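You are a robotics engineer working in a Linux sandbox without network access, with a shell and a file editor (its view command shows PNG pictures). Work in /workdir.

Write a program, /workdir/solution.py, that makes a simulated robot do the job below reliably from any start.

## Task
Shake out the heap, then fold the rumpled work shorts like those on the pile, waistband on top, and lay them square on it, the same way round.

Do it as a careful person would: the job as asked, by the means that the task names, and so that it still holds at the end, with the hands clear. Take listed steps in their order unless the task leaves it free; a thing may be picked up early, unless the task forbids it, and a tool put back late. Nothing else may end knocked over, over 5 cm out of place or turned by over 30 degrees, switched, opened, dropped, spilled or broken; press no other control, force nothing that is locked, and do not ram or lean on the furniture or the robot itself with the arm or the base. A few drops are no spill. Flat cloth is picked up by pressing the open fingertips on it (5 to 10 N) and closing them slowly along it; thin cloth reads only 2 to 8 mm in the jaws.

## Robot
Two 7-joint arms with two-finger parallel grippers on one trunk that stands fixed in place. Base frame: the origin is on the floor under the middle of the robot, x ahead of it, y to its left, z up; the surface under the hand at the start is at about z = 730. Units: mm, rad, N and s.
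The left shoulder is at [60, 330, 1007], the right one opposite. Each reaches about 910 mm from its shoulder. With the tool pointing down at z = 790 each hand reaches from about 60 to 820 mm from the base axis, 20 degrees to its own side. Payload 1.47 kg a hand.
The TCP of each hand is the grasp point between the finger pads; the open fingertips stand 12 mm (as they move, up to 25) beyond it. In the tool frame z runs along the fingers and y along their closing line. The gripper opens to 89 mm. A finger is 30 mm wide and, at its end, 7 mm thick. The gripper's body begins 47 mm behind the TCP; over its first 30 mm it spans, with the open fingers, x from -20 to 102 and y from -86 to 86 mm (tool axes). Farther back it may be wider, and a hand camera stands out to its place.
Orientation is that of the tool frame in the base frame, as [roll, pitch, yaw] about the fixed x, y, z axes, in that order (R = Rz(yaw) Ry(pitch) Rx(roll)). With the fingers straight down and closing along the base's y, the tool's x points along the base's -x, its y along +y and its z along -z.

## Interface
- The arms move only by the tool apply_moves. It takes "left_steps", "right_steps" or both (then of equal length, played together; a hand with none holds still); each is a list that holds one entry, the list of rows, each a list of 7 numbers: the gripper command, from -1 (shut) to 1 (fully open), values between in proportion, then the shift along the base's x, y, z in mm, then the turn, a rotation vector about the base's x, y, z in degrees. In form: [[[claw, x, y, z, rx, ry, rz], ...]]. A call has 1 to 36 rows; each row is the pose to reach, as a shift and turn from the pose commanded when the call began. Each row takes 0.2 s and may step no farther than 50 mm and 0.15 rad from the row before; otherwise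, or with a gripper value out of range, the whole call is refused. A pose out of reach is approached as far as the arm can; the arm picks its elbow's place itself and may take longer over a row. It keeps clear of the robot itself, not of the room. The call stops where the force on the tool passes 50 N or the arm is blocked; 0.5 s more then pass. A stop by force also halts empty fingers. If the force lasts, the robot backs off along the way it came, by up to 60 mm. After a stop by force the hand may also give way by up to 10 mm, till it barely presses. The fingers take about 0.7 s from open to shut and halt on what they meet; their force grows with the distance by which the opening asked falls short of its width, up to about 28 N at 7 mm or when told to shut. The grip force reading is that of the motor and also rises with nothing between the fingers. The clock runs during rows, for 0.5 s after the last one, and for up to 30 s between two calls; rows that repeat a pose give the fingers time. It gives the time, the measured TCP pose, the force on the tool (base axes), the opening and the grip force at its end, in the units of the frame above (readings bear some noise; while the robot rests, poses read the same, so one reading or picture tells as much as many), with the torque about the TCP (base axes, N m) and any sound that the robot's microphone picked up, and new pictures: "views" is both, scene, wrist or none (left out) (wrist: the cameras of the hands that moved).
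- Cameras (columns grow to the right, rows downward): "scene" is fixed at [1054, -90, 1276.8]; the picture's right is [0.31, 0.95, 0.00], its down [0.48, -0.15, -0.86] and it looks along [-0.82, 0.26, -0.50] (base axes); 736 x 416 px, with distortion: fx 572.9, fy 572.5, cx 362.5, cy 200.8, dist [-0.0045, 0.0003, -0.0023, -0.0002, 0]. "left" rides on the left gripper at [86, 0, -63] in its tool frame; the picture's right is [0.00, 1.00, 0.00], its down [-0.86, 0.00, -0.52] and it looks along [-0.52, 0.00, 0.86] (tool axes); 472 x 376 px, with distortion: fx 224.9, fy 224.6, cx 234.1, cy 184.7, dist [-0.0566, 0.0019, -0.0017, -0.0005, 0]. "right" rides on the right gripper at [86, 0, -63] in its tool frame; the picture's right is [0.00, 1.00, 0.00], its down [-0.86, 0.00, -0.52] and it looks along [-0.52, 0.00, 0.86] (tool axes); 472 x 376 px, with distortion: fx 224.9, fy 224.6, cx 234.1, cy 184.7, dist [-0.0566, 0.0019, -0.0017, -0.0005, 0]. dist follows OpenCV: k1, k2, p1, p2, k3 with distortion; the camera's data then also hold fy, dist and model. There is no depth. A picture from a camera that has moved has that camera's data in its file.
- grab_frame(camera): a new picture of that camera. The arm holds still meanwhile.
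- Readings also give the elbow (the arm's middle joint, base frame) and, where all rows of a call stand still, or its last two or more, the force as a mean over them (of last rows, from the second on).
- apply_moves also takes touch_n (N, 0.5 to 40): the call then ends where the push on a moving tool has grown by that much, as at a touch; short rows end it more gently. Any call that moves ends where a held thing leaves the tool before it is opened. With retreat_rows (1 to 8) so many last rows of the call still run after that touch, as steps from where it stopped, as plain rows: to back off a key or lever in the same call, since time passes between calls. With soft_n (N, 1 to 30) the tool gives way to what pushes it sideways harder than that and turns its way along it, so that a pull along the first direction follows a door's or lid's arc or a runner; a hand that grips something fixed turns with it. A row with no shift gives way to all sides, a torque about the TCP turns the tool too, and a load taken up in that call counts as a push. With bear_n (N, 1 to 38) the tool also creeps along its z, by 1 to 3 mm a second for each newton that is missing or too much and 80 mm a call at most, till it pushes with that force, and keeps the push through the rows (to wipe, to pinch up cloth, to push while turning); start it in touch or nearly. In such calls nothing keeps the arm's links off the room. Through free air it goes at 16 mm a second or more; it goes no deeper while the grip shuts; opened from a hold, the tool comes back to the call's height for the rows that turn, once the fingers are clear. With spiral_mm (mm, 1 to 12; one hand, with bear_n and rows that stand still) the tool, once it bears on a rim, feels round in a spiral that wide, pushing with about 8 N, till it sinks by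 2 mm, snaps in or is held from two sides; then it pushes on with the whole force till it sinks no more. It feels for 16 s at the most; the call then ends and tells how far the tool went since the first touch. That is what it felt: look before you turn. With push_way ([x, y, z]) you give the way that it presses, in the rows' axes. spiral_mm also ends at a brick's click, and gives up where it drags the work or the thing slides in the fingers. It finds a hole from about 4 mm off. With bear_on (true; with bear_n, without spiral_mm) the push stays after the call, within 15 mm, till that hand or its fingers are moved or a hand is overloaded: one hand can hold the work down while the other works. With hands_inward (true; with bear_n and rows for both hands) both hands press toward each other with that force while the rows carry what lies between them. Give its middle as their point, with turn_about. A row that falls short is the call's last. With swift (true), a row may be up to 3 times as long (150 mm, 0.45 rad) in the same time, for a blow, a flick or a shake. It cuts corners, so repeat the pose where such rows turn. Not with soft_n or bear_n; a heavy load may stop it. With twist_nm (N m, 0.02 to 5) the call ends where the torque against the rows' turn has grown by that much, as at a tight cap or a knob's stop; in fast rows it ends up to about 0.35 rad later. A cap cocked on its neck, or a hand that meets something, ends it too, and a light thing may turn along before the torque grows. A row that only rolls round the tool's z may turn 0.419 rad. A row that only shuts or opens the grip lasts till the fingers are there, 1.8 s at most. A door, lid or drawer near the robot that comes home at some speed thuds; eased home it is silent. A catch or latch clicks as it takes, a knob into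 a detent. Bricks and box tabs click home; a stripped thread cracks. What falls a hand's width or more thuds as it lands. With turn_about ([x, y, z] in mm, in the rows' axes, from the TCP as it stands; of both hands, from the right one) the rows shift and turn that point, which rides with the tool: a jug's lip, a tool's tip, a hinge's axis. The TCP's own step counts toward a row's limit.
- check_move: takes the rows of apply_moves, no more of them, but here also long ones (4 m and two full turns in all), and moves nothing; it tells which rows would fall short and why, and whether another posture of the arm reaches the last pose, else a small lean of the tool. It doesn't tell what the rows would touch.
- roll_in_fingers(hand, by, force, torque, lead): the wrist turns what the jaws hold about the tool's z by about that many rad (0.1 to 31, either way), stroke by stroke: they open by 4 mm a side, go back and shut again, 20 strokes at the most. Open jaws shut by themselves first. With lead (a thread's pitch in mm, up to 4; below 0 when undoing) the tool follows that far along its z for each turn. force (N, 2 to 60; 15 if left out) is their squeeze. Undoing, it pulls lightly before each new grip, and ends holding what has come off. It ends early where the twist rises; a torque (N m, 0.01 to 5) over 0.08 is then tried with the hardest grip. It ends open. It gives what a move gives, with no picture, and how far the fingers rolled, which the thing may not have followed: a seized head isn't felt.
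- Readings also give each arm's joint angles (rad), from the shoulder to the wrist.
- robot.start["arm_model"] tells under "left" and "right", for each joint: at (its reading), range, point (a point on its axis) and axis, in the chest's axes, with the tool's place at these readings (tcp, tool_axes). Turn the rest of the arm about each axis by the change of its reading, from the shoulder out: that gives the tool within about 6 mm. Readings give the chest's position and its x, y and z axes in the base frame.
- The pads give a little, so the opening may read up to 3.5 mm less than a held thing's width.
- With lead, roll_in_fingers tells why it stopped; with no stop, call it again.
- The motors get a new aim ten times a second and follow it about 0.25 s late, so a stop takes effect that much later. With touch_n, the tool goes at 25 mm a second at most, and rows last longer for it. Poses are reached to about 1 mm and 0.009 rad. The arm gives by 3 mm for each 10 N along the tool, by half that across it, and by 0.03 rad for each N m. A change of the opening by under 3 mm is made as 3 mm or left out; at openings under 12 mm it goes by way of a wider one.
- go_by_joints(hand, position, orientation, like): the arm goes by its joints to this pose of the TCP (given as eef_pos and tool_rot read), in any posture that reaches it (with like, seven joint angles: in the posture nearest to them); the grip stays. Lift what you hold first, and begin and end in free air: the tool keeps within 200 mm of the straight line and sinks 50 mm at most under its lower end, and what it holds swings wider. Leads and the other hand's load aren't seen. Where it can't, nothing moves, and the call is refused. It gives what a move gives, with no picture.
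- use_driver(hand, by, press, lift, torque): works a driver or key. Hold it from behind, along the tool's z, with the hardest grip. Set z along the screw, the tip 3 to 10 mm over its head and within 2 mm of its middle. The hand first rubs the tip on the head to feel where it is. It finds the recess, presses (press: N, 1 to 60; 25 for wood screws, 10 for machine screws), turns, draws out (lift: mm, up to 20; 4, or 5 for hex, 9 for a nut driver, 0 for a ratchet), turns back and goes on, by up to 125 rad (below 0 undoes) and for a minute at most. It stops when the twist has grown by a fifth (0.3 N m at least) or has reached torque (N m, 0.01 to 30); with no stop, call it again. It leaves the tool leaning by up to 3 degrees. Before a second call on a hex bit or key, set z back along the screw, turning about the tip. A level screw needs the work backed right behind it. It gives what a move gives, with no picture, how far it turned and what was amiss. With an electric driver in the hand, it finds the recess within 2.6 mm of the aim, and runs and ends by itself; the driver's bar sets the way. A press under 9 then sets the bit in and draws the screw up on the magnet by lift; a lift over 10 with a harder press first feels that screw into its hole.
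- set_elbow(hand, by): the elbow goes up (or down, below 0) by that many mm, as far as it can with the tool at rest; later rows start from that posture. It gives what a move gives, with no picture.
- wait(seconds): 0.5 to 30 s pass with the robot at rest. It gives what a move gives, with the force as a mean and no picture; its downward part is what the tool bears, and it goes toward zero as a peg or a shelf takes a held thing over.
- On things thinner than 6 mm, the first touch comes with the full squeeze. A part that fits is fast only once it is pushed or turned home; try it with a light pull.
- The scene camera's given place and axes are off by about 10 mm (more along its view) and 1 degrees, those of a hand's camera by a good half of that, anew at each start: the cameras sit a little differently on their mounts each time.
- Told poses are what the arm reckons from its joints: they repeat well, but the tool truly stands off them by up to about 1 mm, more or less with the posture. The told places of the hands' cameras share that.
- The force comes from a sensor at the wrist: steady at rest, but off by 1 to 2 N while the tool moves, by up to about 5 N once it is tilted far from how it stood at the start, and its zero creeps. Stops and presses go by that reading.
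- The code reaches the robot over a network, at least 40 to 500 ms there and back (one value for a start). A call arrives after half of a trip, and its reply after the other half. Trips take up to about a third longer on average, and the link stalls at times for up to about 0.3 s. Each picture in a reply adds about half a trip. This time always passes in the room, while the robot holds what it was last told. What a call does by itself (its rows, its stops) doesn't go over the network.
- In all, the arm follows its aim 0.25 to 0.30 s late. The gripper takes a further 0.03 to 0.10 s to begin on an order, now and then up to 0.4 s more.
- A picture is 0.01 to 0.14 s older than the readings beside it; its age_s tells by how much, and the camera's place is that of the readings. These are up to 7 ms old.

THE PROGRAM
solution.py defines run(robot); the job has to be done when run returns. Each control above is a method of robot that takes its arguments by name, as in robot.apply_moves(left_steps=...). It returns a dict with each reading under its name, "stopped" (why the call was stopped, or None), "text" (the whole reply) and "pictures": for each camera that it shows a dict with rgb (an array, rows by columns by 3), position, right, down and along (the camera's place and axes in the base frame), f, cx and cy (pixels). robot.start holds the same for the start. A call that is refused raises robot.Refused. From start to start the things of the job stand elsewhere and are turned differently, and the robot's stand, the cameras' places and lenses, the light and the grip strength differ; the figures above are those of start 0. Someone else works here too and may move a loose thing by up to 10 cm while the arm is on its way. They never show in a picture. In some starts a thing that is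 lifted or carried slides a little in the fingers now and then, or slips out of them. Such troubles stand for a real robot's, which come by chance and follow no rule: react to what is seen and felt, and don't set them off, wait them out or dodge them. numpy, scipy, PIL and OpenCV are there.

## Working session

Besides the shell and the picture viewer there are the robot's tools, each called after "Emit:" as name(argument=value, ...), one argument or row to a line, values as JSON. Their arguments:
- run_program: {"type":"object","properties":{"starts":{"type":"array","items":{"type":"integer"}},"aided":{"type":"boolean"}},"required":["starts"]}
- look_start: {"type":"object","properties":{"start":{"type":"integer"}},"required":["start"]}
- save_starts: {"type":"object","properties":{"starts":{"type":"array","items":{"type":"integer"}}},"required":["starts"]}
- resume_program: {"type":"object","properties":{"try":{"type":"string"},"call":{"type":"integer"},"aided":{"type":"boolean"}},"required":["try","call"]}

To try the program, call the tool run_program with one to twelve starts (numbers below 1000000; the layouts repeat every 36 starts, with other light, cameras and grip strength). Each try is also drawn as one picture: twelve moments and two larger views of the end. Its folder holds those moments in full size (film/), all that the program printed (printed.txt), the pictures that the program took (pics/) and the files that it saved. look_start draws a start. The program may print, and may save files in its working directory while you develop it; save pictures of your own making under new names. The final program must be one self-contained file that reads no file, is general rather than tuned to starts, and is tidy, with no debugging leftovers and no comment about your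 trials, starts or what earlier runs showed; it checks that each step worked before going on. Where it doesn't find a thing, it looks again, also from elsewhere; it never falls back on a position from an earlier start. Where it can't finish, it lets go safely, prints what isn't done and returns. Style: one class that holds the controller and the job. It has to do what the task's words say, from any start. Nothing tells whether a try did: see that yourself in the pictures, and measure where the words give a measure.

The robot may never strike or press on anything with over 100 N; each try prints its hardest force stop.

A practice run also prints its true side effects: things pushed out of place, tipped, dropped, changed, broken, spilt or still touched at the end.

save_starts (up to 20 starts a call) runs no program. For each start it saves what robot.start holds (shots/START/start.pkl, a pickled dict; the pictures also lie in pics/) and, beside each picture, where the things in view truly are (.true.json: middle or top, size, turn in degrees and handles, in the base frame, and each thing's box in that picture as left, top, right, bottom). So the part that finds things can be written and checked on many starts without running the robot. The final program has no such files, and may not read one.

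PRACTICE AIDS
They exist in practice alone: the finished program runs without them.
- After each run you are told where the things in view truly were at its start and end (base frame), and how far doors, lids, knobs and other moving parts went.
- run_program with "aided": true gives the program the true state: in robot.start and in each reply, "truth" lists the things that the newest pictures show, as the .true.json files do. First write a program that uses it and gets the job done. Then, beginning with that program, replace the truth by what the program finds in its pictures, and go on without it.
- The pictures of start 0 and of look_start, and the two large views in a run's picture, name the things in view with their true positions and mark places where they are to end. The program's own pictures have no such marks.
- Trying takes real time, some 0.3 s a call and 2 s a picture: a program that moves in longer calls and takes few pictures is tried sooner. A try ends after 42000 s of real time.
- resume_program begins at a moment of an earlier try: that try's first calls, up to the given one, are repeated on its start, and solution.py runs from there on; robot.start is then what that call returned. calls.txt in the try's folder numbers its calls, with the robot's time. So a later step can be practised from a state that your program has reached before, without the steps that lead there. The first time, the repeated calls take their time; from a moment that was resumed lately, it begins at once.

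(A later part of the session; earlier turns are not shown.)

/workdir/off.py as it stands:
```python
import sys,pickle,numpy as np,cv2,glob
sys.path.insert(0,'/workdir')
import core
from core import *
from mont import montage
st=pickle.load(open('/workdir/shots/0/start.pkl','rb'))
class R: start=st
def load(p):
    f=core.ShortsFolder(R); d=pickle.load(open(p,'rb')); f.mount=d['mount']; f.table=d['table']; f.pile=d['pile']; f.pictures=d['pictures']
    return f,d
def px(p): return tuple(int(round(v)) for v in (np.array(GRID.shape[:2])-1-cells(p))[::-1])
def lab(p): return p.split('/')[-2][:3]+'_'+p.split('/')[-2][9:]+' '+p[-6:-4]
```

```bash
cd /workdir && cat tmp/sharp.py; python3 tmp/sharp.py 028_49_04 028_49_05 028_49_06 028_49_07 028_48_03 028_48_04 028_48_05 026_65_05 026_65_06 026_65_07 026_65_08 028_61_03
```

```text
# sharp.py 026_65_06 ... : sharp rectified views
import sys; sys.path.insert(0,'/workdir')
from off import *
ims=[]
for n in sys.argv[1:]:
    r,s,k=n.split('_'); f,d=load('runs/%s_start%s/top_%s.pkl'%(r,s,k))
    X,Y=np.meshgrid(np.arange(820,200,-1.),np.arange(540,-150,-1.),indexing='ij'); P=np.dstack([X,Y,np.full(X.shape,738.)])
    tot=0;W=0
    for pic in d['pictures']:
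        u,v=f.project(pic,P); c=cv2.remap(pic['rgb'].astype(np.float32),u,v,cv2.INTER_CUBIC); sh=cv2.remap(f.clear_of_fingers(pic),u,v,cv2.INTER_NEAREST)>0
        w=sh*(1e-9+ndimage.distance_transform_edt(sh)**4); tot=tot+c*w[...,None]; W=W+w
    im=tot/np.maximum(W,1e-12)[...,None]; g=np.median(im[200:300,350:400]); im=np.ascontiguousarray(np.clip((im-g)*2.6+130,0,255).astype(np.uint8)[...,::-1])
    t=d['truth']
    if t:
        for q,col in zip(t['own_corners']+[t['neck']],[(0,0,255),(0,128,255),(0,255,0),(0,160,0),(255,255,255)]):
            cv2.circle(im,(int(540-q[1]),int(820-q[0])),3,col,-1); cv2.putText(im,'%d'%(q[2]-730),(int(545-q[1]),int(820-q[0])),0,.5,col,1)
    ims.append(im)
c=2 if len(ims)<=4 else 3 if len(ims)<=6 else 4
cv2.imwrite('tmp/a.png',montage(ims,c,2.1/c,sys.argv[1:]))
```

View /workdir/tmp/a.png

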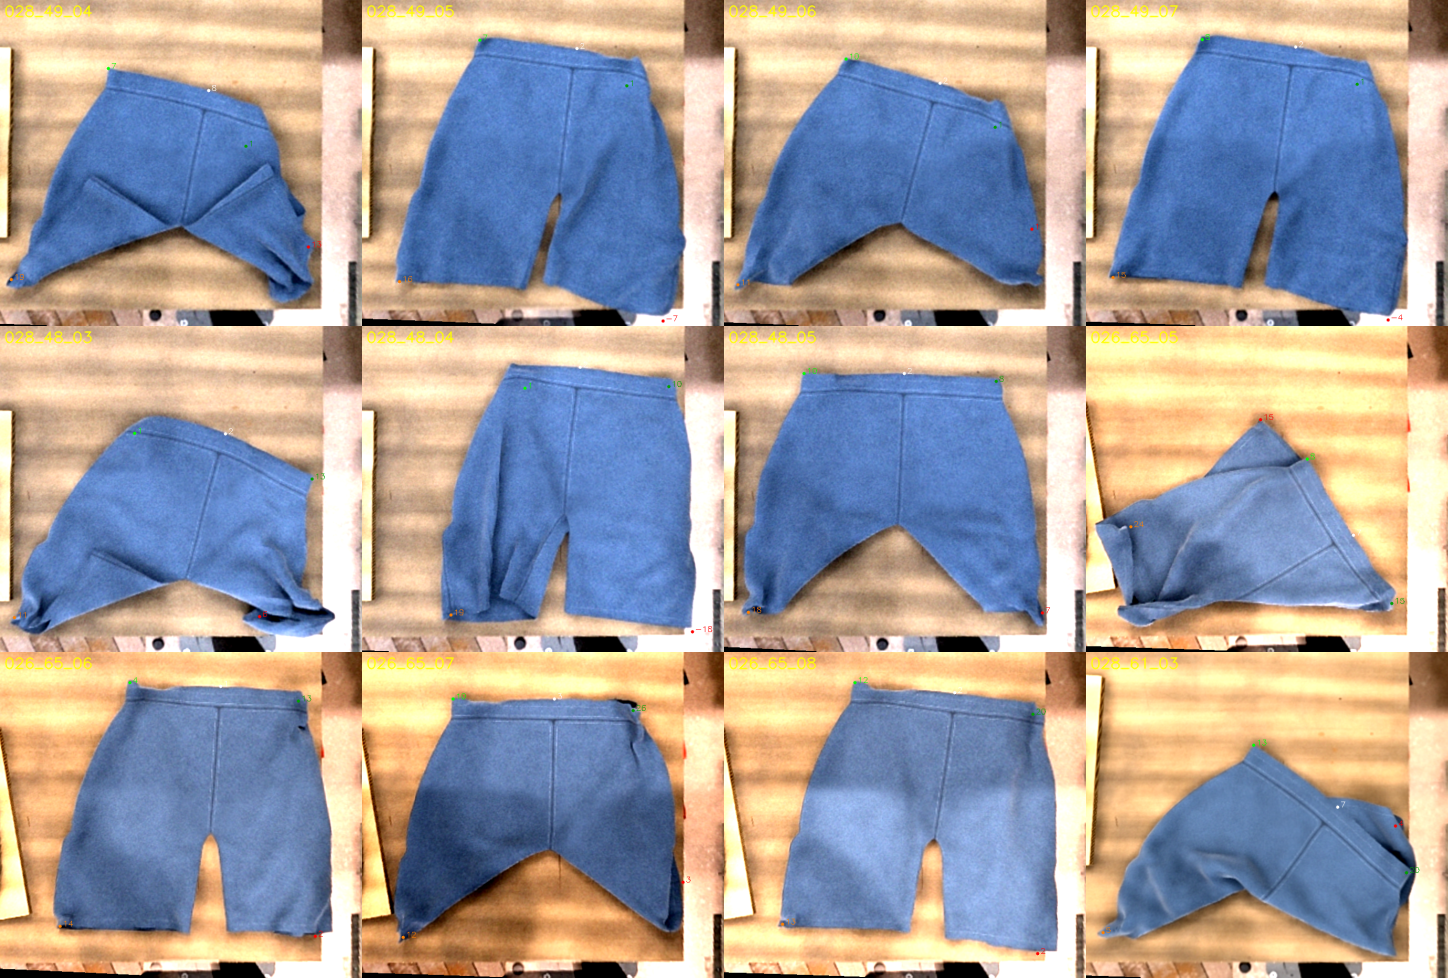

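```bash
cd /workdir; python3 tmp/half.py 028 halved; cp tmp/a.png tmp/b.png; python3 tmp/neat.py 028; grep -h "final beyond\|== took\|== variant\|half fit" runs/028_start{47,48,58,67,71}/log.txt | cut -c1-330
```

```text
5
== variant 172 -6
== half fit [712.2 108.1 -10.8] [ 2.5 10.9 16.5] True ([[204, -78, 727], [233, -108, 757], [666, -60, 760], [678, -56, 741], [707, 97, 751]], 766.0, 0.47)
== half fit [712.3 108.4 -10.8] [ 2.5 10.7 15.5] True ([[204, -78, 727], [233, -108, 757], [666, -60, 760], [678, -56, 741], [707, 97, 751]], 766.0, 0.47)
== took 218.18193551941886 3.2 4.0
== final beyond [2. 8. 7. 9.] creases 0.024 top 42.0 corners [[-129, -123, 22], [55, -138, 29], [135, 152, 6], [-120, 145, 7]] own [[55, -130, 19], [16, -148, 1], [124, 2, 38], [137, -10, 17]] neck [136, 149, 15]
== variant 157 8
== half fit [712.7 119.9  -5.2] [ 2.6  6.9 14.9] True ([[212, -89, 688], [237, -109, 754], [679, -52, 768], [689, -48, 740], [714, 103, 749]], 769.0, 0.45)
== half fit [711.1 120.4  -4.9] [ 2.7  7.7 15.3] True ([[212, -89, 688], [237, -109, 754], [679, -52, 768], [689, -48, 740], [714, 103, 749]], 769.0, 0.45)
== took 214.83887616265784 9.2 4.0
== final beyond [22.  6. 13. -5.] creases 0.022 top 39.0 corners [[-123, -147, 8], [60, -155, 16], [149, 102, 6], [-137, 133, 13]] own [[57, -157, 2], [-7, -98, 1], [121, -30, 38], [134, -55, -10]] neck [149, 102, 6]
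== variant 172 8
== half fit [736.2 142.6  -9.2] [ 1.5  6.  12.1] True ([[247, -58, 745], [227, -97, 741], [699, -41, 736], [700, -20, 747], [723, 140, 736]], 761.0, 0.49)
== half fit [736.  142.9  -9.1] [ 1.5  6.  12. ] True ([[247, -58, 745], [227, -97, 741], [699, -41, 736], [700, -20, 747], [723, 140, 736]], 761.0, 0.49)
== took 198.04516144478734 3.3 1.9
== final beyond [-5. -7. 15. 14.] creases 0.063 top 49.0 corners [[-123, -118, 5], [70, -130, 31], [127, 167, 8], [-125, 153, 13]] own [[78, -66, 8], [59, -127, 6], [143, -39, -2], [136, 18, 29]] neck [128, 149, 2]
== variant 172 -6
== half fit [714.1  98.5  -8.3] [ 2.3  8.5 12.1] True ([[220, -80, 689], [226, -115, 656], [676, -83, 740], [687, -54, 737], [706, 88, 755]], 757.0, 0.45)
== half fit [714.1  98.5  -8.3] [ 2.8  8.6 11.5] True ([[220, -80, 689], [226, -115, 656], [676, -83, 740], [687, -54, 737], [706, 88, 755]], 757.0, 0.45)
== took 216.2902763333546 3.5 4.9
== final beyond [ 7. 26. 17.  1.] creases 0.025 top 30.0 corners [[-137, -152, 2], [7, -182, -1], [143, 150, 3], [-130, 145, 20]] own [[41, -131, 18], [4, -175, -12], [143, -34, 14], [149, -7, 7]] neck [145, 140, 19]
== variant 172 8
== half fit [735.3 128.3  -7.3] [1.2 5.8 8.4] True ([[231, -92, 708], [255, -94, 765], [699, -42, 759], [704, -45, 738], [731, 121, 747]], 771.0, 0.47)
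== half fit [735.7 129.1  -7.2] [1.1 5.5 8.1] True ([[231, -92, 708], [255, -94, 765], [699, -42, 759], [704, -45, 738], [731, 121, 747]], 771.0, 0.47)
== took 215.92559440651 3.5 3.8
== final beyond [11.  2. -3. -9.] creases 0.014 top 34.0 corners [[-125, -151, 5], [65, -138, 16], [126, 136, 15], [-153, 123, 14]] own [[65, -138, 16], [19, -125, 1], [122, -21, 29], [128, -35, 11]] neck [124, 138, 6]/workdir/tmp/neat.py:12: RuntimeWarning: invalid value encountered in log
  g=np.log(c.mean(2)+5); hp=cv2.GaussianBlur(g,(0,0),2)-cv2.GaussianBlur(g,(0,0),7)
```

View /workdir/tmp/b.png

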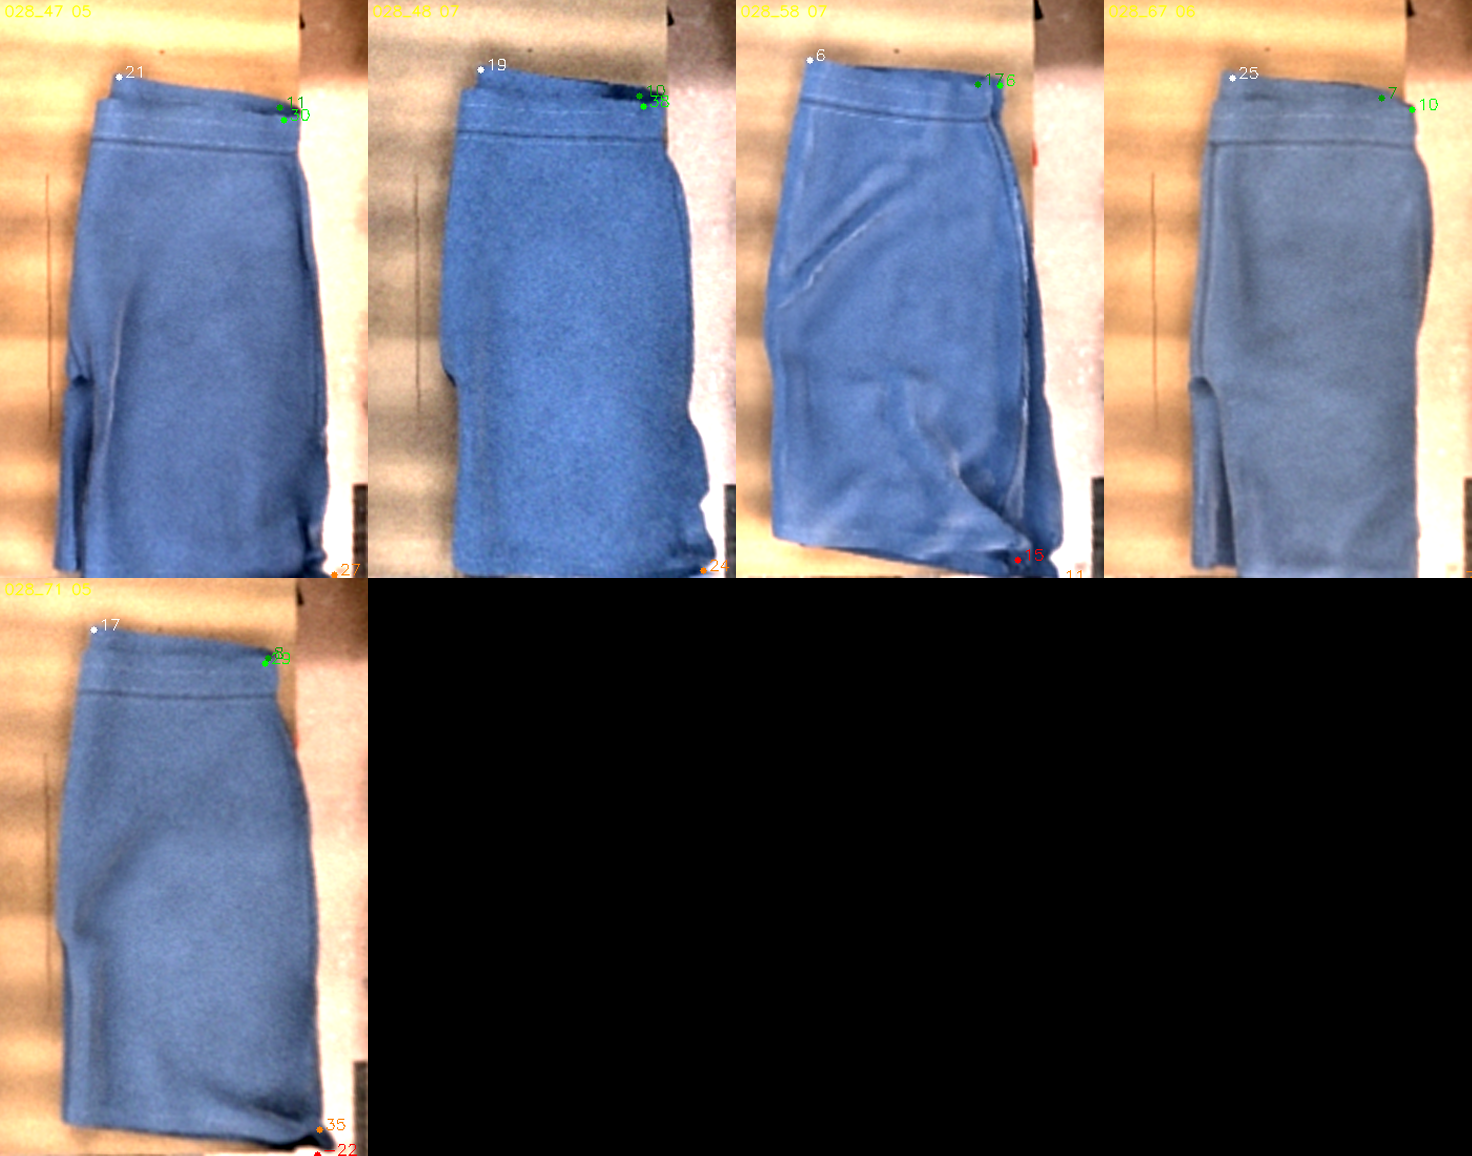

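View /workdir/tmp/a.png

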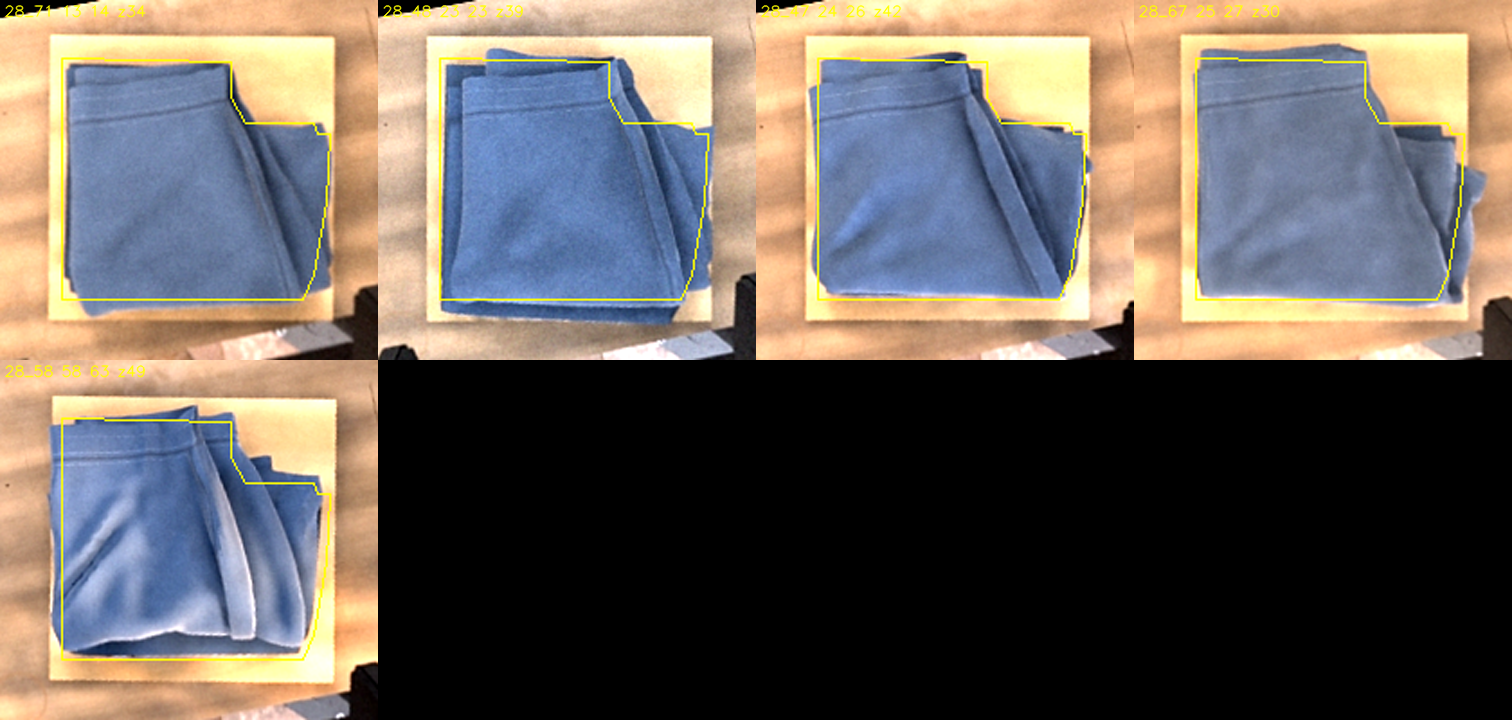

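```bash
cd /workdir && awk '/== take \[/{f=1} f' runs/028_start48/log.txt | grep -v "^   true" | cut -c1-210 | head -34; echo; grep "== saved" runs/028_start48/log.txt | tail -4 | cut -c1-200; echo ---58; awk '/== sides/{f=1} f' runs/028_start58/log.txt | grep -v "^   true" | cut -c1-170 | head -30
```

```text
== take [[456, 116, 758, -5, 0, 0, -1]]
#145 apply  t383.8 r14 l[457, 139, 858] F[-0.1, 0.0, 0.1] w46.5/0 e306 q[0.4, -0.0, 0.4]
#146 apply  t385.7 r28 l[458, 140, 771] F[-0.4, -0.9, -0.5] w46.5/0 e303 q[0.4, -0.2, 0.5]
#147 apply {'bear_n': np.float64(8.1)} t387.3 r37 l[458, 140, 758] F[-0.8, 0.1, 3.3] w46.5/1 e301 q[0.4, -0.2, 0.5]
#148 apply {'bear_n': np.float64(8.1)} t389.3 r105 l[458, 118, 759] F[-0.5, 2.2, 8.0] w9.2/24 e293 q[0.4, -0.2, 0.6]
#149 apply  t390.1 r48 l[455, 117, 780] F[0.0, -0.5, -0.4] w9.2/24 e297 q[0.4, -0.2, 0.6]
#150 apply  t391.5 r62 l[455, 125, 761] F[0.3, -0.6, 1.5] w9.2/24 e297 q[0.4, -0.2, 0.6]
#151 apply  t395.8 r244 r[435, -124, 725] F[2.0, 2.3, 3.1] w88.4/0 e-310 q[-0.2, 1.6, -1.5]
#152 apply {'touch_n': 8} t397.8 r114 r[438, -92, 725] F[1.8, 2.9, 3.0] w88.4/0 e-298 q[-0.1, 1.7, -1.5]
#153 apply  t400.3 r153 r[436, -112, 737] F[1.8, 2.6, 3.0] w4.0/28 e-308 q[-0.2, 1.7, -1.5]
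== took 214.83887616265784 9.2 4.0
#154 apply  t403.6 r180 l[450, 126, 1120] F[-0.2, -1.0, -1.3] w9.2/24 e318 q[0.3, 0.0, 0.4] r[436, -110, 1103] F[1.8, 3.0, 1.5] w4.0/27 e-346 q[-0.2, 1.5, -0.6]
#155 apply {'swift': True} t407.0 r131 l[450, 126, 1119] F[-0.3, -0.8, -1.2] w9.2/24 e318 q[0.3, 0.0, 0.4] r[437, -110, 1102] F[1.7, 2.9, 1.8] w4.0/28 e-345 q[-0.2, 1.5, -0.6]
#156 apply  t410.4 r115 l[666, 515, 1073] F[0.0, -1.2, -1.3] w6.3/16 e379 q[-0.1, 0.1, -0.6] r[624, 283, 1056] F[2.2, 3.0, 2.4] w4.0/27 e-172 q[0.1, 1.9, -0.5]
#157 apply  t414.4 r145 l[481, 556, 909] F[-0.1, -0.7, -0.5] w6.3/16 e360 q[-0.2, 0.1, -0.8] r[439, 324, 896] F[1.4, 3.0, 2.4] w4.0/28 e-151 q[0.2, 2.4, -1.1]
#158 apply  t417.4 r168 l[375, 583, 810] F[2.5, -1.9, 3.2] w3.3/8 e370 q[-0.3, 0.0, -0.9] r[331, 354, 804] F[3.8, 2.6, 3.7] w4.0/27 e-102 q[0.1, 2.6, -1.2]
#159 apply  t419.2 r80 l[374, 583, 813] F[0.3, 0.0, 0.5] w18.2/0 e369 q[-0.3, 0.0, -0.9] r[330, 354, 806] F[1.0, 3.3, 4.4] w17.2/0 e-102 q[0.1, 2.6, -1.2]
#160 apply  t421.6 r73 l[383, 631, 813] F[-0.6, -0.4, -0.6] w18.2/0 e387 q[-0.3, 0.1, -1.0] r[320, 306, 806] F[0.9, 2.5, 2.8] w17.5/0 e-127 q[0.1, 2.7, -1.3]
#161 apply  t425.9 r78 l[397, 700, 1033] F[-0.4, -0.1, -0.4] w18.2/0 e379 q[-0.3, 0.0, -1.1] r[306, 237, 1026] F[-0.3, -0.3, 0.1] w17.5/0 e-126 q[-0.7, 0.4, 1.2]
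#162 apply  t428.9 r11 r[479, -260, 1050] F[-0.2, -0.2, -0.3] w88.8/0 e-448 q[-1.1, -0.4, 0.5]
#163 set_e {'hand': 'right', 'by': 300} t430.6 r5 r[479, -259, 1050] F[0.1, 0.4, 0.0] w88.8/0 e-358 q[-0.5, -0.1, 0.2] right hand out of reach, approached as far as the arm can: row 1
#164 apply  t432.6 r9 l[391, 470, 1084] F[-0.4, -1.2, -0.2] w88.8/0 e275 q[-0.1, 0.1, -0.5]
#165 apply  t434.3 r7 l[482, 383, 1102] F[-0.2, -0.8, -0.1] w88.8/0 e296 q[0.3, -0.1, -0.1]
== final beyond [22.  6. 13. -5.] creases 0.022 top 39.0 corners [[-123, -147, 8], [60, -155, 16], [149, 102, 6], [-137, 133, 13]] own [[57, -157, 2], [-7, -98, 1], [121, -30, 38], [134, -55, -10]] neck [149, 1
#166 apply  t436.0 r6 l[477, 479, 1096] F[-0.3, -0.1, -0.3] w88.8/0 e332 q[0.1, 0.0, -0.4]
#167 apply  t440.6 r17 r[396, 136, 858] F[1.6, 2.6, 3.3] w88.8/0 e-158 q[-1.0, 2.7, -2.5]
#168 apply  t444.9 r16 r[479, -260, 1050] F[-0.1, 0.4, 0.4] w88.8/0 e-356 q[-0.4, -0.1, 0.2]
== saved draped call 168 [439.0, 433.0, 785.0] [422.0, 438.0, 766.0] [451. 432. -11.]
== neat True
#169 apply  t445.8 r3 l[476, 479, 1096] F[-0.2, -0.3, -0.4] w88.8/0 e331 q[0.1, 0.0, -0.4] r[479, -260, 1050] F[-0.3, 0.0, 0.2] w88.8/0 e-354 q[-0.4, -0.1, 0.2]
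#170 go_by {'hand': 'right'} t447.2 r6 r[480, -260, 1050] F[0.0, 0.2, 0.1] w88.8/0 e-330 q[-0.0, -0.0, 0.2]
#171 apply  t451.5 r15 l[419, 219, 790] F[-0.4, -0.6, 0.2] w88.8/0 e315 q[0.3, -0.0, -1.4]
#172 apply {'touch_n': 5} t454.0 r10 l[419, 219, 742] F[0.3, 0.3, 0.4] w88.8/0 e316 q[0.3, -0.2, -1.3]
#173 apply  t457.7 r100 l[477, 444, 742] F[-0.6, 0.5, 1.6] w88.8/1 e381 q[0.1, -0.1, -1.8]

== saved band tips waist call 110 [498.0, 159.0, 733.0] [477.0, 692.0, 766.0] [477. 692.  -0.]
== saved tips waist halved call 122 [462.0, 11.0, 735.0] [477.0, 692.0, 766.0] [477. 692.  -0.]
== saved tips waist halved call 135 [462.0, 11.0, 735.0] [451.0, 431.0, 766.0] [451. 432. -11.]
== saved draped call 168 [439.0, 433.0, 785.0] [422.0, 438.0, 766.0] [451. 432. -11.]
---58
== sides (np.float64(-269.0), np.float64(-2.0)) overhangs [ 4. -4.]
== take [[481, 158, 758, -9, 0, 0, -1]]
#150 apply  t401.0 r15 l[485, 182, 860] F[0.1, 0.0, -0.6] w45.5/0 e312 q[0.3, -0.0, 0.2]
#151 apply  t402.2 r20 l[485, 182, 771] F[0.3, -0.1, -0.5] w45.5/0 e310 q[0.3, -0.2, 0.3]
#152 apply {'bear_n': 8} t403.7 r51 l[485, 182, 758] F[-0.4, 0.4, 1.1] w45.5/0 e308 q[0.3, -0.2, 0.3]
#153 apply {'bear_n': 8} t405.1 r60 l[485, 181, 757] F[-1.9, -0.5, 7.1] w46.2/2 e309 q[0.3, -0.2, 0.3]
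#154 apply {'bear_n': 8} t407.1 r135 l[483, 160, 759] F[0.1, 2.3, 7.5] w3.7/6 e300 q[0.3, -0.2, 0.4]
#155 apply  t407.9 r43 l[481, 160, 779] F[0.2, 0.2, -0.7] w3.3/5 e304 q[0.3, -0.2, 0.3]
#156 apply  t409.3 r69 l[476, 136, 761] F[0.1, 1.0, 0.9] w3.3/6 e295 q[0.3, -0.2, 0.4]
#157 apply  t413.6 r225 r[436, -122, 724] F[-0.2, -0.7, 0.5] w88.8/0 e-299 q[-0.2, 1.7, -1.5]
#158 apply {'touch_n': 8} t415.5 r101 r[441, -92, 724] F[-0.5, -0.6, 0.4] w88.8/0 e-289 q[-0.2, 1.8, -1.5]
#159 apply  t418.0 r105 r[438, -111, 736] F[-0.4, 0.1, 0.7] w1.9/27 e-298 q[-0.2, 1.8, -1.5]
#160 apply  t420.1 r81 r[436, -122, 724] F[-0.7, -0.2, 0.5] w88.8/0 e-302 q[-0.2, 1.7, -1.5]
#161 apply  t421.2 r41 l[474, 123, 761] F[-0.3, 1.0, 1.2] w3.3/6 e290 q[0.3, -0.2, 0.4]
#162 apply {'touch_n': 8} t423.1 r72 r[441, -92, 724] F[-0.3, -0.4, 0.5] w88.8/0 e-288 q[-0.2, 1.8, -1.5]
#163 apply  t425.6 r97 r[438, -110, 736] F[-0.4, 0.3, 0.8] w1.9/28 e-297 q[-0.2, 1.8, -1.5]
#164 apply  t427.8 r107 r[436, -122, 724] F[-0.3, -0.3, 0.0] w88.4/0 e-301 q[-0.2, 1.7, -1.5]
#165 apply  t428.9 r42 l[472, 109, 761] F[0.0, 1.3, 1.5] w3.3/6 e286 q[0.3, -0.2, 0.5]
#166 apply {'touch_n': 8} t430.8 r60 r[441, -92, 724] F[-0.4, -0.6, 0.6] w88.4/0 e-290 q[-0.2, 1.8, -1.5]
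#167 apply  t433.3 r65 r[438, -110, 736] F[-0.3, -0.1, 0.9] w1.9/28 e-299 q[-0.2, 1.8, -1.5]
== took 198.04516144478734 3.3 1.9
#168 apply  t437.1 r97 l[466, 110, 1120] F[0.1, -0.3, -1.9] w3.3/5 e316 q[0.3, -0.0, 0.3] r[438, -109, 1102] F[0.0, 0.0, -0.4] w1.9/28 e-352 q[-0.2, 1.5, -0.6]
#169 apply {'swift': True} t439.7 r95 l[467, 110, 1120] F[0.1, -0.3, -1.6] w3.0/5 e316 q[0.3, -0.0, 0.3] r[438, -109, 1102] F[-0.4, 0.0, -0.5] w1.9/28 e-356 q[-0.3, 1.5, 
#170 apply  t443.0 r88 l[671, 517, 1073] F[0.2, 0.0, -1.5] w3.0/5 e380 q[-0.1, 0.2, -0.6] r[635, 299, 1056] F[-0.1, 0.0, -0.4] w1.9/28 e-159 q[0.0, 1.8, -0.4]
#171 apply  t447.1 r128 l[486, 556, 909] F[0.2, -0.1, -1.0] w3.0/4 e361 q[-0.2, 0.1, -0.8] r[449, 339, 895] F[-0.4, -0.5, 0.4] w1.9/28 e-141 q[0.2, 2.3, -1.1]
#172 apply  t450.0 r86 l[379, 582, 810] F[2.6, -0.2, 1.1] w3.3/5 e371 q[-0.3, 0.0, -0.9] r[340, 368, 802] F[1.6, -0.6, 1.4] w1.9/28 e-94 q[0.1, 2.5, -1.1]
#173 apply  t451.7 r49 l[379, 582, 813] F[0.2, 0.3, -0.2] w18.1/0 e370 q[-0.3, 0.0, -0.9] r[339, 368, 805] F[-0.1, -0.7, 0.5] w17.0/0 e-94 q[0.1, 2.5, -1.1]
#174 apply  t453.3 r39 l[388, 632, 813] F[0.4, -0.3, -0.3] w18.1/0 e388 q[-0.3, 0.1, -1.0] r[330, 319, 806] F[1.3, 0.6, 0.9] w17.0/0 e-119 q[0.1, 2.6, -1.2]
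#175 apply  t457.4 r49 l[402, 700, 1033] F[-0.1, 0.0, -0.5] w18.1/0 e382 q[-0.4, 0.0, -1.0] r[316, 251, 1025] F[0.3, 0.3, 0.3] w17.0/0 e-117 q[-0.7, 0.4, 1.1]
#176 apply  t460.5 r7 r[480, -261, 1049] F[0.1, 0.5, 0.0] w88.8/0 e-453 q[-1.1, -0.4, 0.5]
```

```bash
cd /workdir && grep -B7 -A1 "== put down" runs/028_start43/log.txt runs/028_start50/log.txt -h | grep -v "^   true" | cut -c1-330; echo; grep -B9 "pinch failed" runs/028_start43/log.txt | grep -v "^   true" | cut -c1-300; grep -c "== put down" runs/02[1356]*/log.txt | grep -v ":0"; grep -h "held thing left" runs/02[1356]*/log.txt | wc -l
```

```text
#103 apply  t265.9 r25 l[690, 405, 776] F[0.0, 0.3, -0.1] w3.7/28 e315 q[-0.3, 0.3, -1.0] r[708, 78, 775] F[0.2, -0.6, -1.4] w4.1/3 e-208 q[0.3, -0.1, -0.3]
#104 apply  t270.1 r87 l[558, 339, 1324] F[0.0, -0.1, -1.4] w3.7/28 e330 q[-0.3, 0.0, -0.8] r[561, 21, 1332] F[1.1, -0.8, -2.0] w4.1/3 e-281 q[0.3, -0.1, -0.2]
#105 apply {'touch_n': 2.5} t271.8 r30 l[557, 356, 1323] F[-0.3, 0.6, -1.9] w3.7/28 e333 q[-0.3, 0.0, -0.8] r[560, 4, 1333] F[1.2, -0.5, -0.4] w0.0/23 e-290 q[0.2, -0.0, -0.2] stopped in row 1 (left hand): the force on the tool changed by as much as was asked; the commanded pose now lies on the row's line, as far along as the to
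== put down {'left'}
#106 apply  t273.6 r32 r[561, 4, 1333] F[1.1, -0.7, -0.5] w44.9/0 e-289 q[0.2, -0.0, -0.2]
--
#61 apply {'bear_n': 7.0} t172.6 r571 l[782, 310, 762] F[0.8, -0.7, 6.5] w7.5/10 e320 q[0.0, -0.0, 0.2] r[303, 48, 755] F[0.6, 0.3, 6.5] w9.1/27 e-243 q[0.6, -0.4, 0.5]
#62 apply  t174.4 r115 l[780, 310, 780] F[-0.4, -0.1, -0.1] w6.8/6 e320 q[0.0, -0.0, 0.2] r[304, 47, 777] F[1.0, 0.2, -0.8] w8.8/26 e-254 q[0.6, -0.4, 0.5]
#63 apply  t177.0 r114 l[717, 386, 1047] F[0.0, 0.2, -0.5] w0.0/22 e341 q[-0.1, 0.0, 0.4] r[378, -27, 1050] F[0.7, -0.1, -1.9] w8.3/25 e-302 q[0.6, 0.1, -0.5] stopped in row 8 (left hand): the held thing left the tool; the commanded pose is now the measured one
== put down {'right'}
#64 apply  t178.8 r67 l[717, 386, 1047] F[0.4, 0.2, -0.2] w43.9/0 e341 q[-0.1, 0.0, 0.4]
--
#79 apply  t223.2 r39 l[837, 163, 775] F[0.6, 0.2, -1.1] w6.0/5 e260 q[0.0, -0.3, 0.6]
#80 apply  t227.3 r136 l[602, 200, 1399] F[1.2, 0.6, -4.2] w5.7/4 e317 q[0.2, -0.0, 0.2]
#81 apply {'swift': True} t230.0 r77 l[648, 200, 1386] F[0.0, 0.3, 0.0] w0.0/22 e313 q[0.2, -0.0, 0.2] stopped in row 6 (left hand): the held thing left the tool; the commanded pose is now the measured one
== put down set()
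#82 apply  t233.0 r29 l[648, 201, 1384] F[0.6, 0.1, -0.3] w44.7/0 e314 q[0.2, -0.0, 0.2] r[479, -260, 1049] F[0.8, 0.0, -0.5] w44.7/0 e-321 q[0.2, 0.0, 0.1]

== waist [[496, 517, 754, -22, 0, 0, -1], [630, 213, 757, 68, 9, 23, -1]]
#76 apply  t197.5 r14 l[503, 540, 847] F[0.1, 0.3, 0.0] w44.9/0 e354 q[-0.4, 0.1, -0.9] r[648, 203, 853] F[0.2, -0.9, -1.1] w44.9/0 e-172 q[0.4, -0.2, -0.5]
#77 apply  t198.6 r12 l[503, 541, 797] F[-1.0, -0.1, 2.9] w44.9/0 e357 q[-0.4, 0.2, -1.0] r[652, 205, 813] F[-0.2, -0.2, 3.1] w44.9/0 e-169 q[0.4, -0.2, -0.5] stopped in row 2 (left hand): the force on the tool passed its limit at 50 N (the readings are from after the stop); the commanded pose is no
#78 apply  t200.2 r12 l[503, 541, 797] F[-0.5, 0.1, 1.1] w44.9/0 e357 q[-0.4, 0.2, -1.0] r[648, 203, 798] F[0.2, -0.4, -0.3] w44.9/0 e-168 q[0.4, -0.2, -0.5]
#79 apply  t202.5 r12 l[504, 541, 930] F[0.1, 0.0, 0.0] w44.9/0 e354 q[-0.4, 0.1, -0.9] r[642, 181, 930] F[0.6, -0.6, -0.7] w44.9/0 e-185 q[0.3, -0.3, -0.3]
== pinch failed
runs/021_start15/log.txt:1
runs/021_start20/log.txt:1
runs/023_start10/log.txt:1
runs/023_start15/log.txt:1
14
```

```bash
cd /workdir && for s in 47 48 58 67 71; do echo "--$s"; grep "flat fit" runs/028_start$s/log.txt | tail -1 | cut -c1-260; awk '/== fold \[/{f=1} f' runs/028_start$s/log.txt | grep -v "^   true" | cut -c1-200 | head -11 | grep -v "^#.*r[0-9] " | sed 's/ e-\?[0-9]* q\[[^]]*\]//g' ; done; ls runs/028_start{47,48,58,67,71}/top_*.png | tr '\n' ' '; python3 tmp/sharp.py 028_47_04 028_48_06 028_58_06 028_67_05 028_71_04
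```

```text
--47
== flat fit [731.4, 138.3, -7.7] [15. 12.] [ 1.8  5.7 11.5] True ([[229, -54, 742], [297, 489, 746], [747, 314, 736], [700, -40, 746], [734, 134, 732]], 764.0, 0.95)
== fold [[651, 347, 754, -28, 0, 0, -1], [320, 456, 756, 74, 11, 39, -1]]
#90 apply  t264.4 r18 l[661, 366, 855] F[1.3, -0.1, -0.3] w42.4/0 r[300, 462, 857] F[0.5, 0.9, -0.2] w41.6/0
#91 apply  t266.0 r20 l[661, 366, 767] F[0.3, -0.2, -0.1] w42.4/0 r[301, 462, 769] F[-0.3, 0.8, -0.3] w41.6/0
#92 apply {'bear_n': 7.0} t267.9 r51 l[661, 366, 756] F[0.0, 0.1, 2.9] w42.4/0 r[302, 470, 760] F[0.3, 0.5, 0.7] w41.6/0
#93 apply {'bear_n': 7.0} t269.6 r64 l[661, 366, 756] F[-1.6, 0.2, 7.3] w42.8/1 r[304, 474, 760] F[-0.5, -1.0, 5.5] w41.6/0
#94 apply {'bear_n': 7.0} t272.0 r89 l[653, 349, 757] F[0.7, 1.4, 6.9] w3.2/28 r[324, 471, 760] F[-2.5, 0.1, 7.9] w4.0/9
#95 apply  t273.9 r79 l[651, 347, 777] F[0.1, -0.6, 0.2] w2.9/28 r[324, 469, 778] F[-0.2, 0.7, -0.3] w2.9/6
#96 apply  t280.3 r203 l[608, 52, 878] F[-2.8, -0.4, 0.1] w2.9/28 r[271, 55, 926] F[3.2, 0.6, -1.0] w2.9/7
#97 apply  t283.4 r86 l[595, -47, 766] F[-4.8, 0.0, 5.2] w3.2/28 r[255, -67, 765] F[4.4, 1.8, 16.3] w3.6/8
#98 apply  t288.8 r157 l[589, -100, 822] F[0.2, -0.5, -0.7] w40.1/0 r[221, -95, 817] F[0.3, -0.6, 0.1] w39.5/0
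== saved tips waist halved call 98 [453.0, 18.0, 736.0] [516.0, 703.0, 766.0] [515. 704.  -7.]
--48
== flat fit [735.4, 135.2, -6.2] [25. 28.] [1.7 4.8 6.9] True ([[228, -95, 707], [303, 473, 742], [750, 314, 739], [706, -36, 740], [735, 129, 732]], 755.0, 0.94)
== fold [[650, 347, 754, -26, 0, 0, -1], [320, 441, 757, 61, 17, 31, -1]]
#115 apply  t305.0 r14 l[660, 366, 852] F[0.1, -0.2, 0.0] w41.6/0 r[303, 451, 856] F[0.3, 1.8, 1.6] w41.9/0
#116 apply  t306.9 r27 l[660, 367, 765] F[0.1, -0.4, -1.0] w41.6/0 r[302, 452, 768] F[0.3, 2.1, 1.5] w41.9/0
#117 apply {'bear_n': np.float64(7.162643025470222)} t308.4 r51 l[660, 367, 756] F[-1.8, 0.0, 5.3] w41.6/1 r[305, 457, 761] F[0.2, 0.6, 5.1] w42.2/1
#118 apply {'bear_n': np.float64(7.162643025470222)} t310.4 r104 l[652, 349, 757] F[-0.8, 1.7, 6.6] w2.6/12 r[324, 450, 761] F[-1.1, 1.7, 7.6] w3.3/28
#119 apply  t312.1 r79 l[650, 348, 776] F[0.2, -0.3, -0.6] w2.3/12 r[325, 449, 780] F[0.4, 1.6, 1.6] w3.3/28
#120 apply  t317.6 r204 l[613, 44, 880] F[-5.2, -0.1, -0.8] w2.6/12 r[286, 50, 922] F[5.2, 0.4, -0.8] w3.3/28
#121 apply  t320.1 r86 l[606, -55, 767] F[-6.4, -0.7, 0.7] w2.6/12 r[275, -66, 767] F[4.2, 3.0, 16.7] w3.6/28
#122 apply  t326.3 r161 l[603, -108, 827] F[-0.4, -0.6, -0.1] w39.6/0 r[241, -97, 818] F[0.3, -0.9, -0.2] w39.6/0
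== saved tips waist halved call 122 [462.0, 11.0, 735.0] [477.0, 692.0, 766.0] [477. 692.  -0.]
--58
== flat fit [733.5, 140.1, -7.6] [15. 12.] [ 3.   6.8 11.4] True ([[299, 482, 741], [227, -82, 749], [699, -40, 737], [748, 312, 740], [724, 143, 732]], 760.0, 0.93)
== fold [[653, 348, 754, -28, 0, 0, -1], [325, 453, 756, 74, 11, 39, -1]]
#108 apply  t292.3 r21 l[663, 367, 854] F[0.1, 0.3, -0.6] w41.4/0 r[305, 459, 856] F[0.3, -0.5, 0.0] w41.4/0
#109 apply  t293.5 r15 l[663, 367, 765] F[-0.1, 0.3, -0.9] w41.4/0 r[305, 459, 768] F[0.0, -0.7, -0.1] w41.4/0
#110 apply {'bear_n': 7.0} t295.0 r39 l[664, 368, 756] F[-1.2, 0.3, 4.6] w41.4/1 r[306, 466, 760] F[0.4, -0.7, 1.2] w41.4/0
#111 apply {'bear_n': 7.0} t296.4 r43 l[664, 368, 756] F[-2.2, 0.5, 7.0] w42.2/2 r[308, 469, 760] F[0.3, -2.3, 4.7] w42.2/0
#112 apply {'bear_n': 7.0} t298.5 r63 l[656, 350, 757] F[0.2, 1.3, 7.4] w3.3/9 r[328, 466, 760] F[-0.3, 0.7, 5.8] w8.5/28
#113 apply  t300.1 r44 l[653, 348, 776] F[0.2, 0.3, -0.5] w3.0/8 r[329, 464, 780] F[0.3, -0.4, -0.5] w8.5/27
#114 apply  t306.1 r150 l[611, 55, 877] F[-2.1, 0.1, -0.8] w3.0/8 r[277, 69, 921] F[2.4, -0.1, -1.0] w8.1/27
#115 apply  t308.6 r61 l[602, -39, 769] F[-1.1, 0.3, -0.2] w3.0/8 r[261, -52, 764] F[-0.8, 0.8, 9.7] w3.0/12
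#116 apply  t314.0 r135 l[594, -95, 828] F[0.3, 0.1, -0.5] w40.0/0 r[229, -78, 818] F[-0.4, 0.2, -0.3] w39.6/0
== saved tips waist halved call 116 [478.0, 43.0, 737.0] [599.0, 693.0, 766.0] [596. 696.   0.]
--67
== flat fit [735.7, 137.0, -5.8] [25. 29.] [1.4 4.4 9.3] True ([[238, -97, 712], [289, 472, 743], [745, 318, 742], [705, -40, 742], [736, 137, 732]], 756.0, 0.94)
== fold [[648, 343, 754, -26, 0, 0, -1], [316, 435, 757, 76, 7, 29, -1]]
#107 apply  t287.5 r15 l[658, 363, 854] F[0.5, -0.1, -0.9] w41.6/0 r[295, 440, 856] F[-1.1, 1.0, -1.4] w42.0/0
#108 apply  t289.0 r12 l[658, 363, 766] F[0.3, 0.2, -0.8] w41.6/0 r[295, 440, 768] F[-1.2, 0.7, -1.7] w42.0/0
#109 apply {'bear_n': 7.0} t290.8 r35 l[658, 362, 756] F[-0.5, 0.4, 3.7] w42.0/1 r[297, 448, 760] F[-1.6, -0.5, 3.0] w42.3/1
#110 apply {'bear_n': 7.0} t293.0 r61 l[651, 345, 757] F[-0.1, 2.3, 7.6] w3.5/9 r[317, 446, 761] F[-2.6, -0.2, 6.6] w3.8/28
#111 apply  t294.2 r36 l[648, 343, 776] F[0.7, 0.1, -0.7] w3.5/8 r[318, 444, 779] F[-1.3, 1.5, -0.7] w3.5/28
#112 apply  t299.9 r150 l[615, 46, 878] F[-4.9, -0.3, -0.6] w3.5/8 r[280, 42, 920] F[5.4, 0.7, -0.8] w3.5/28
#113 apply  t302.8 r158 l[605, -51, 767] F[-8.7, -0.9, 2.3] w3.5/9 r[269, -72, 772] F[9.6, 2.5, 16.3] w3.8/27
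#114 apply  t308.1 r173 l[605, -103, 827] F[0.4, -0.1, -1.0] w39.5/0 r[234, -103, 824] F[1.1, -0.7, 1.4] w39.9/0
== saved tips waist halved call 114 [458.0, -1.0, 731.0] [546.0, 696.0, 766.0] [539. 694.   3.]
#115 apply  t309.7 r75 l[605, -102, 881] F[0.2, 0.3, -0.5] w39.5/0 r[234, -103, 880] F[0.9, -0.6, 0.9] w39.9/0
--71
== flat fit [734.0, 138.1, -6.3] [26. 28.] [ 1.2  4.2 10.6] True ([[232, -92, 709], [307, 478, 746], [745, 315, 742], [703, -39, 745], [734, 133, 732]], 760.0, 0.94)
== fold [[649, 345, 754, -26, 0, 0, -1], [325, 444, 756, 76, 9, 34, -1]]
#89 apply  t235.1 r21 l[657, 363, 853] F[-0.2, 0.3, 0.1] w41.6/0 r[304, 449, 855] F[0.6, -0.6, -0.7] w41.9/0
#90 apply  t237.1 r51 l[658, 364, 767] F[-0.3, 0.2, 0.5] w41.6/0 r[305, 449, 768] F[0.7, -0.9, -0.6] w41.9/0
#91 apply {'bear_n': 7.0} t238.7 r65 l[658, 363, 756] F[-0.7, 0.0, 2.3] w41.6/0 r[307, 456, 761] F[0.2, -1.8, 3.5] w42.2/1
#92 apply {'bear_n': 7.0} t240.2 r72 l[658, 364, 755] F[-2.1, 0.0, 7.4] w41.9/1 r[307, 458, 761] F[0.2, -2.3, 4.5] w42.2/1
#93 apply {'bear_n': 7.0} t242.4 r116 l[650, 346, 756] F[-0.2, 1.3, 7.9] w3.2/28 r[327, 456, 762] F[-0.8, -1.8, 6.9] w9.0/28
#94 apply  t243.4 r56 l[648, 345, 777] F[-0.2, 0.2, -0.2] w3.2/28 r[328, 453, 778] F[0.3, -0.3, -0.4] w8.0/26
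#95 apply  t249.6 r250 l[614, 51, 879] F[-2.0, 0.7, -0.2] w3.2/27 r[284, 56, 928] F[1.7, -0.9, -0.5] w2.9/12
#96 apply  t252.2 r108 l[603, -48, 763] F[-3.0, -0.6, 1.9] w3.2/28 r[272, -67, 766] F[3.4, 1.3, 3.6] w2.9/12
#97 apply  t256.6 r157 l[597, -104, 821] F[-0.2, 0.6, 0.0] w40.0/0 r[240, -93, 824] F[0.6, -0.5, -0.7] w40.0/0
== saved tips waist halved call 97 [479.0, 25.0, 736.0] [466.0, 695.0, 766.0] [465. 696.  -0.]
runs/028_start47/top_01.png runs/028_start47/top_02.png runs/028_start47/top_03.png runs/028_start47/top_04.png runs/028_start47/top_05.png runs/028_start47/top_06.png runs/028_start47/top_07.png runs/028_start48/top_01.png runs/028_start48/top_02.png runs/028_start48/top_03.png runs/028_start48/top_04.png runs/028_start48/top_05.png runs/028_start48/top_06.png runs/028_start48/top_07.png runs/028_start48/top_08.png runs/028_start48/top_09.png runs/028_start58/top_01.png runs/028_start58/top_02.png runs/028_start58/top_03.png runs/028_start58/top_04.png runs/028_start58/top_05.png runs/028_start58/top_06.png runs/028_start58/top_07.png runs/028_start58/top_08.png runs/028_start58/top_09.png runs/028_start67/top_01.png runs/028_start67/top_02.png runs/028_start67/top_03.png runs/028_start67/top_04.png runs/028_start67/top_05.png runs/028_start67/top_06.png runs/028_start67/top_07.png runs/028_start67/top_08.png runs/028_start71/top_01.png runs/028_start71/top_02.png runs/028_start71/top_03.png runs/028_start71/top_04.png runs/028_start71/top_05.png runs/028_start71/top_06.png runs/028_start71/top_07.png runs/028_start71/top_08.png runs/028_start71/top_09.png 
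```

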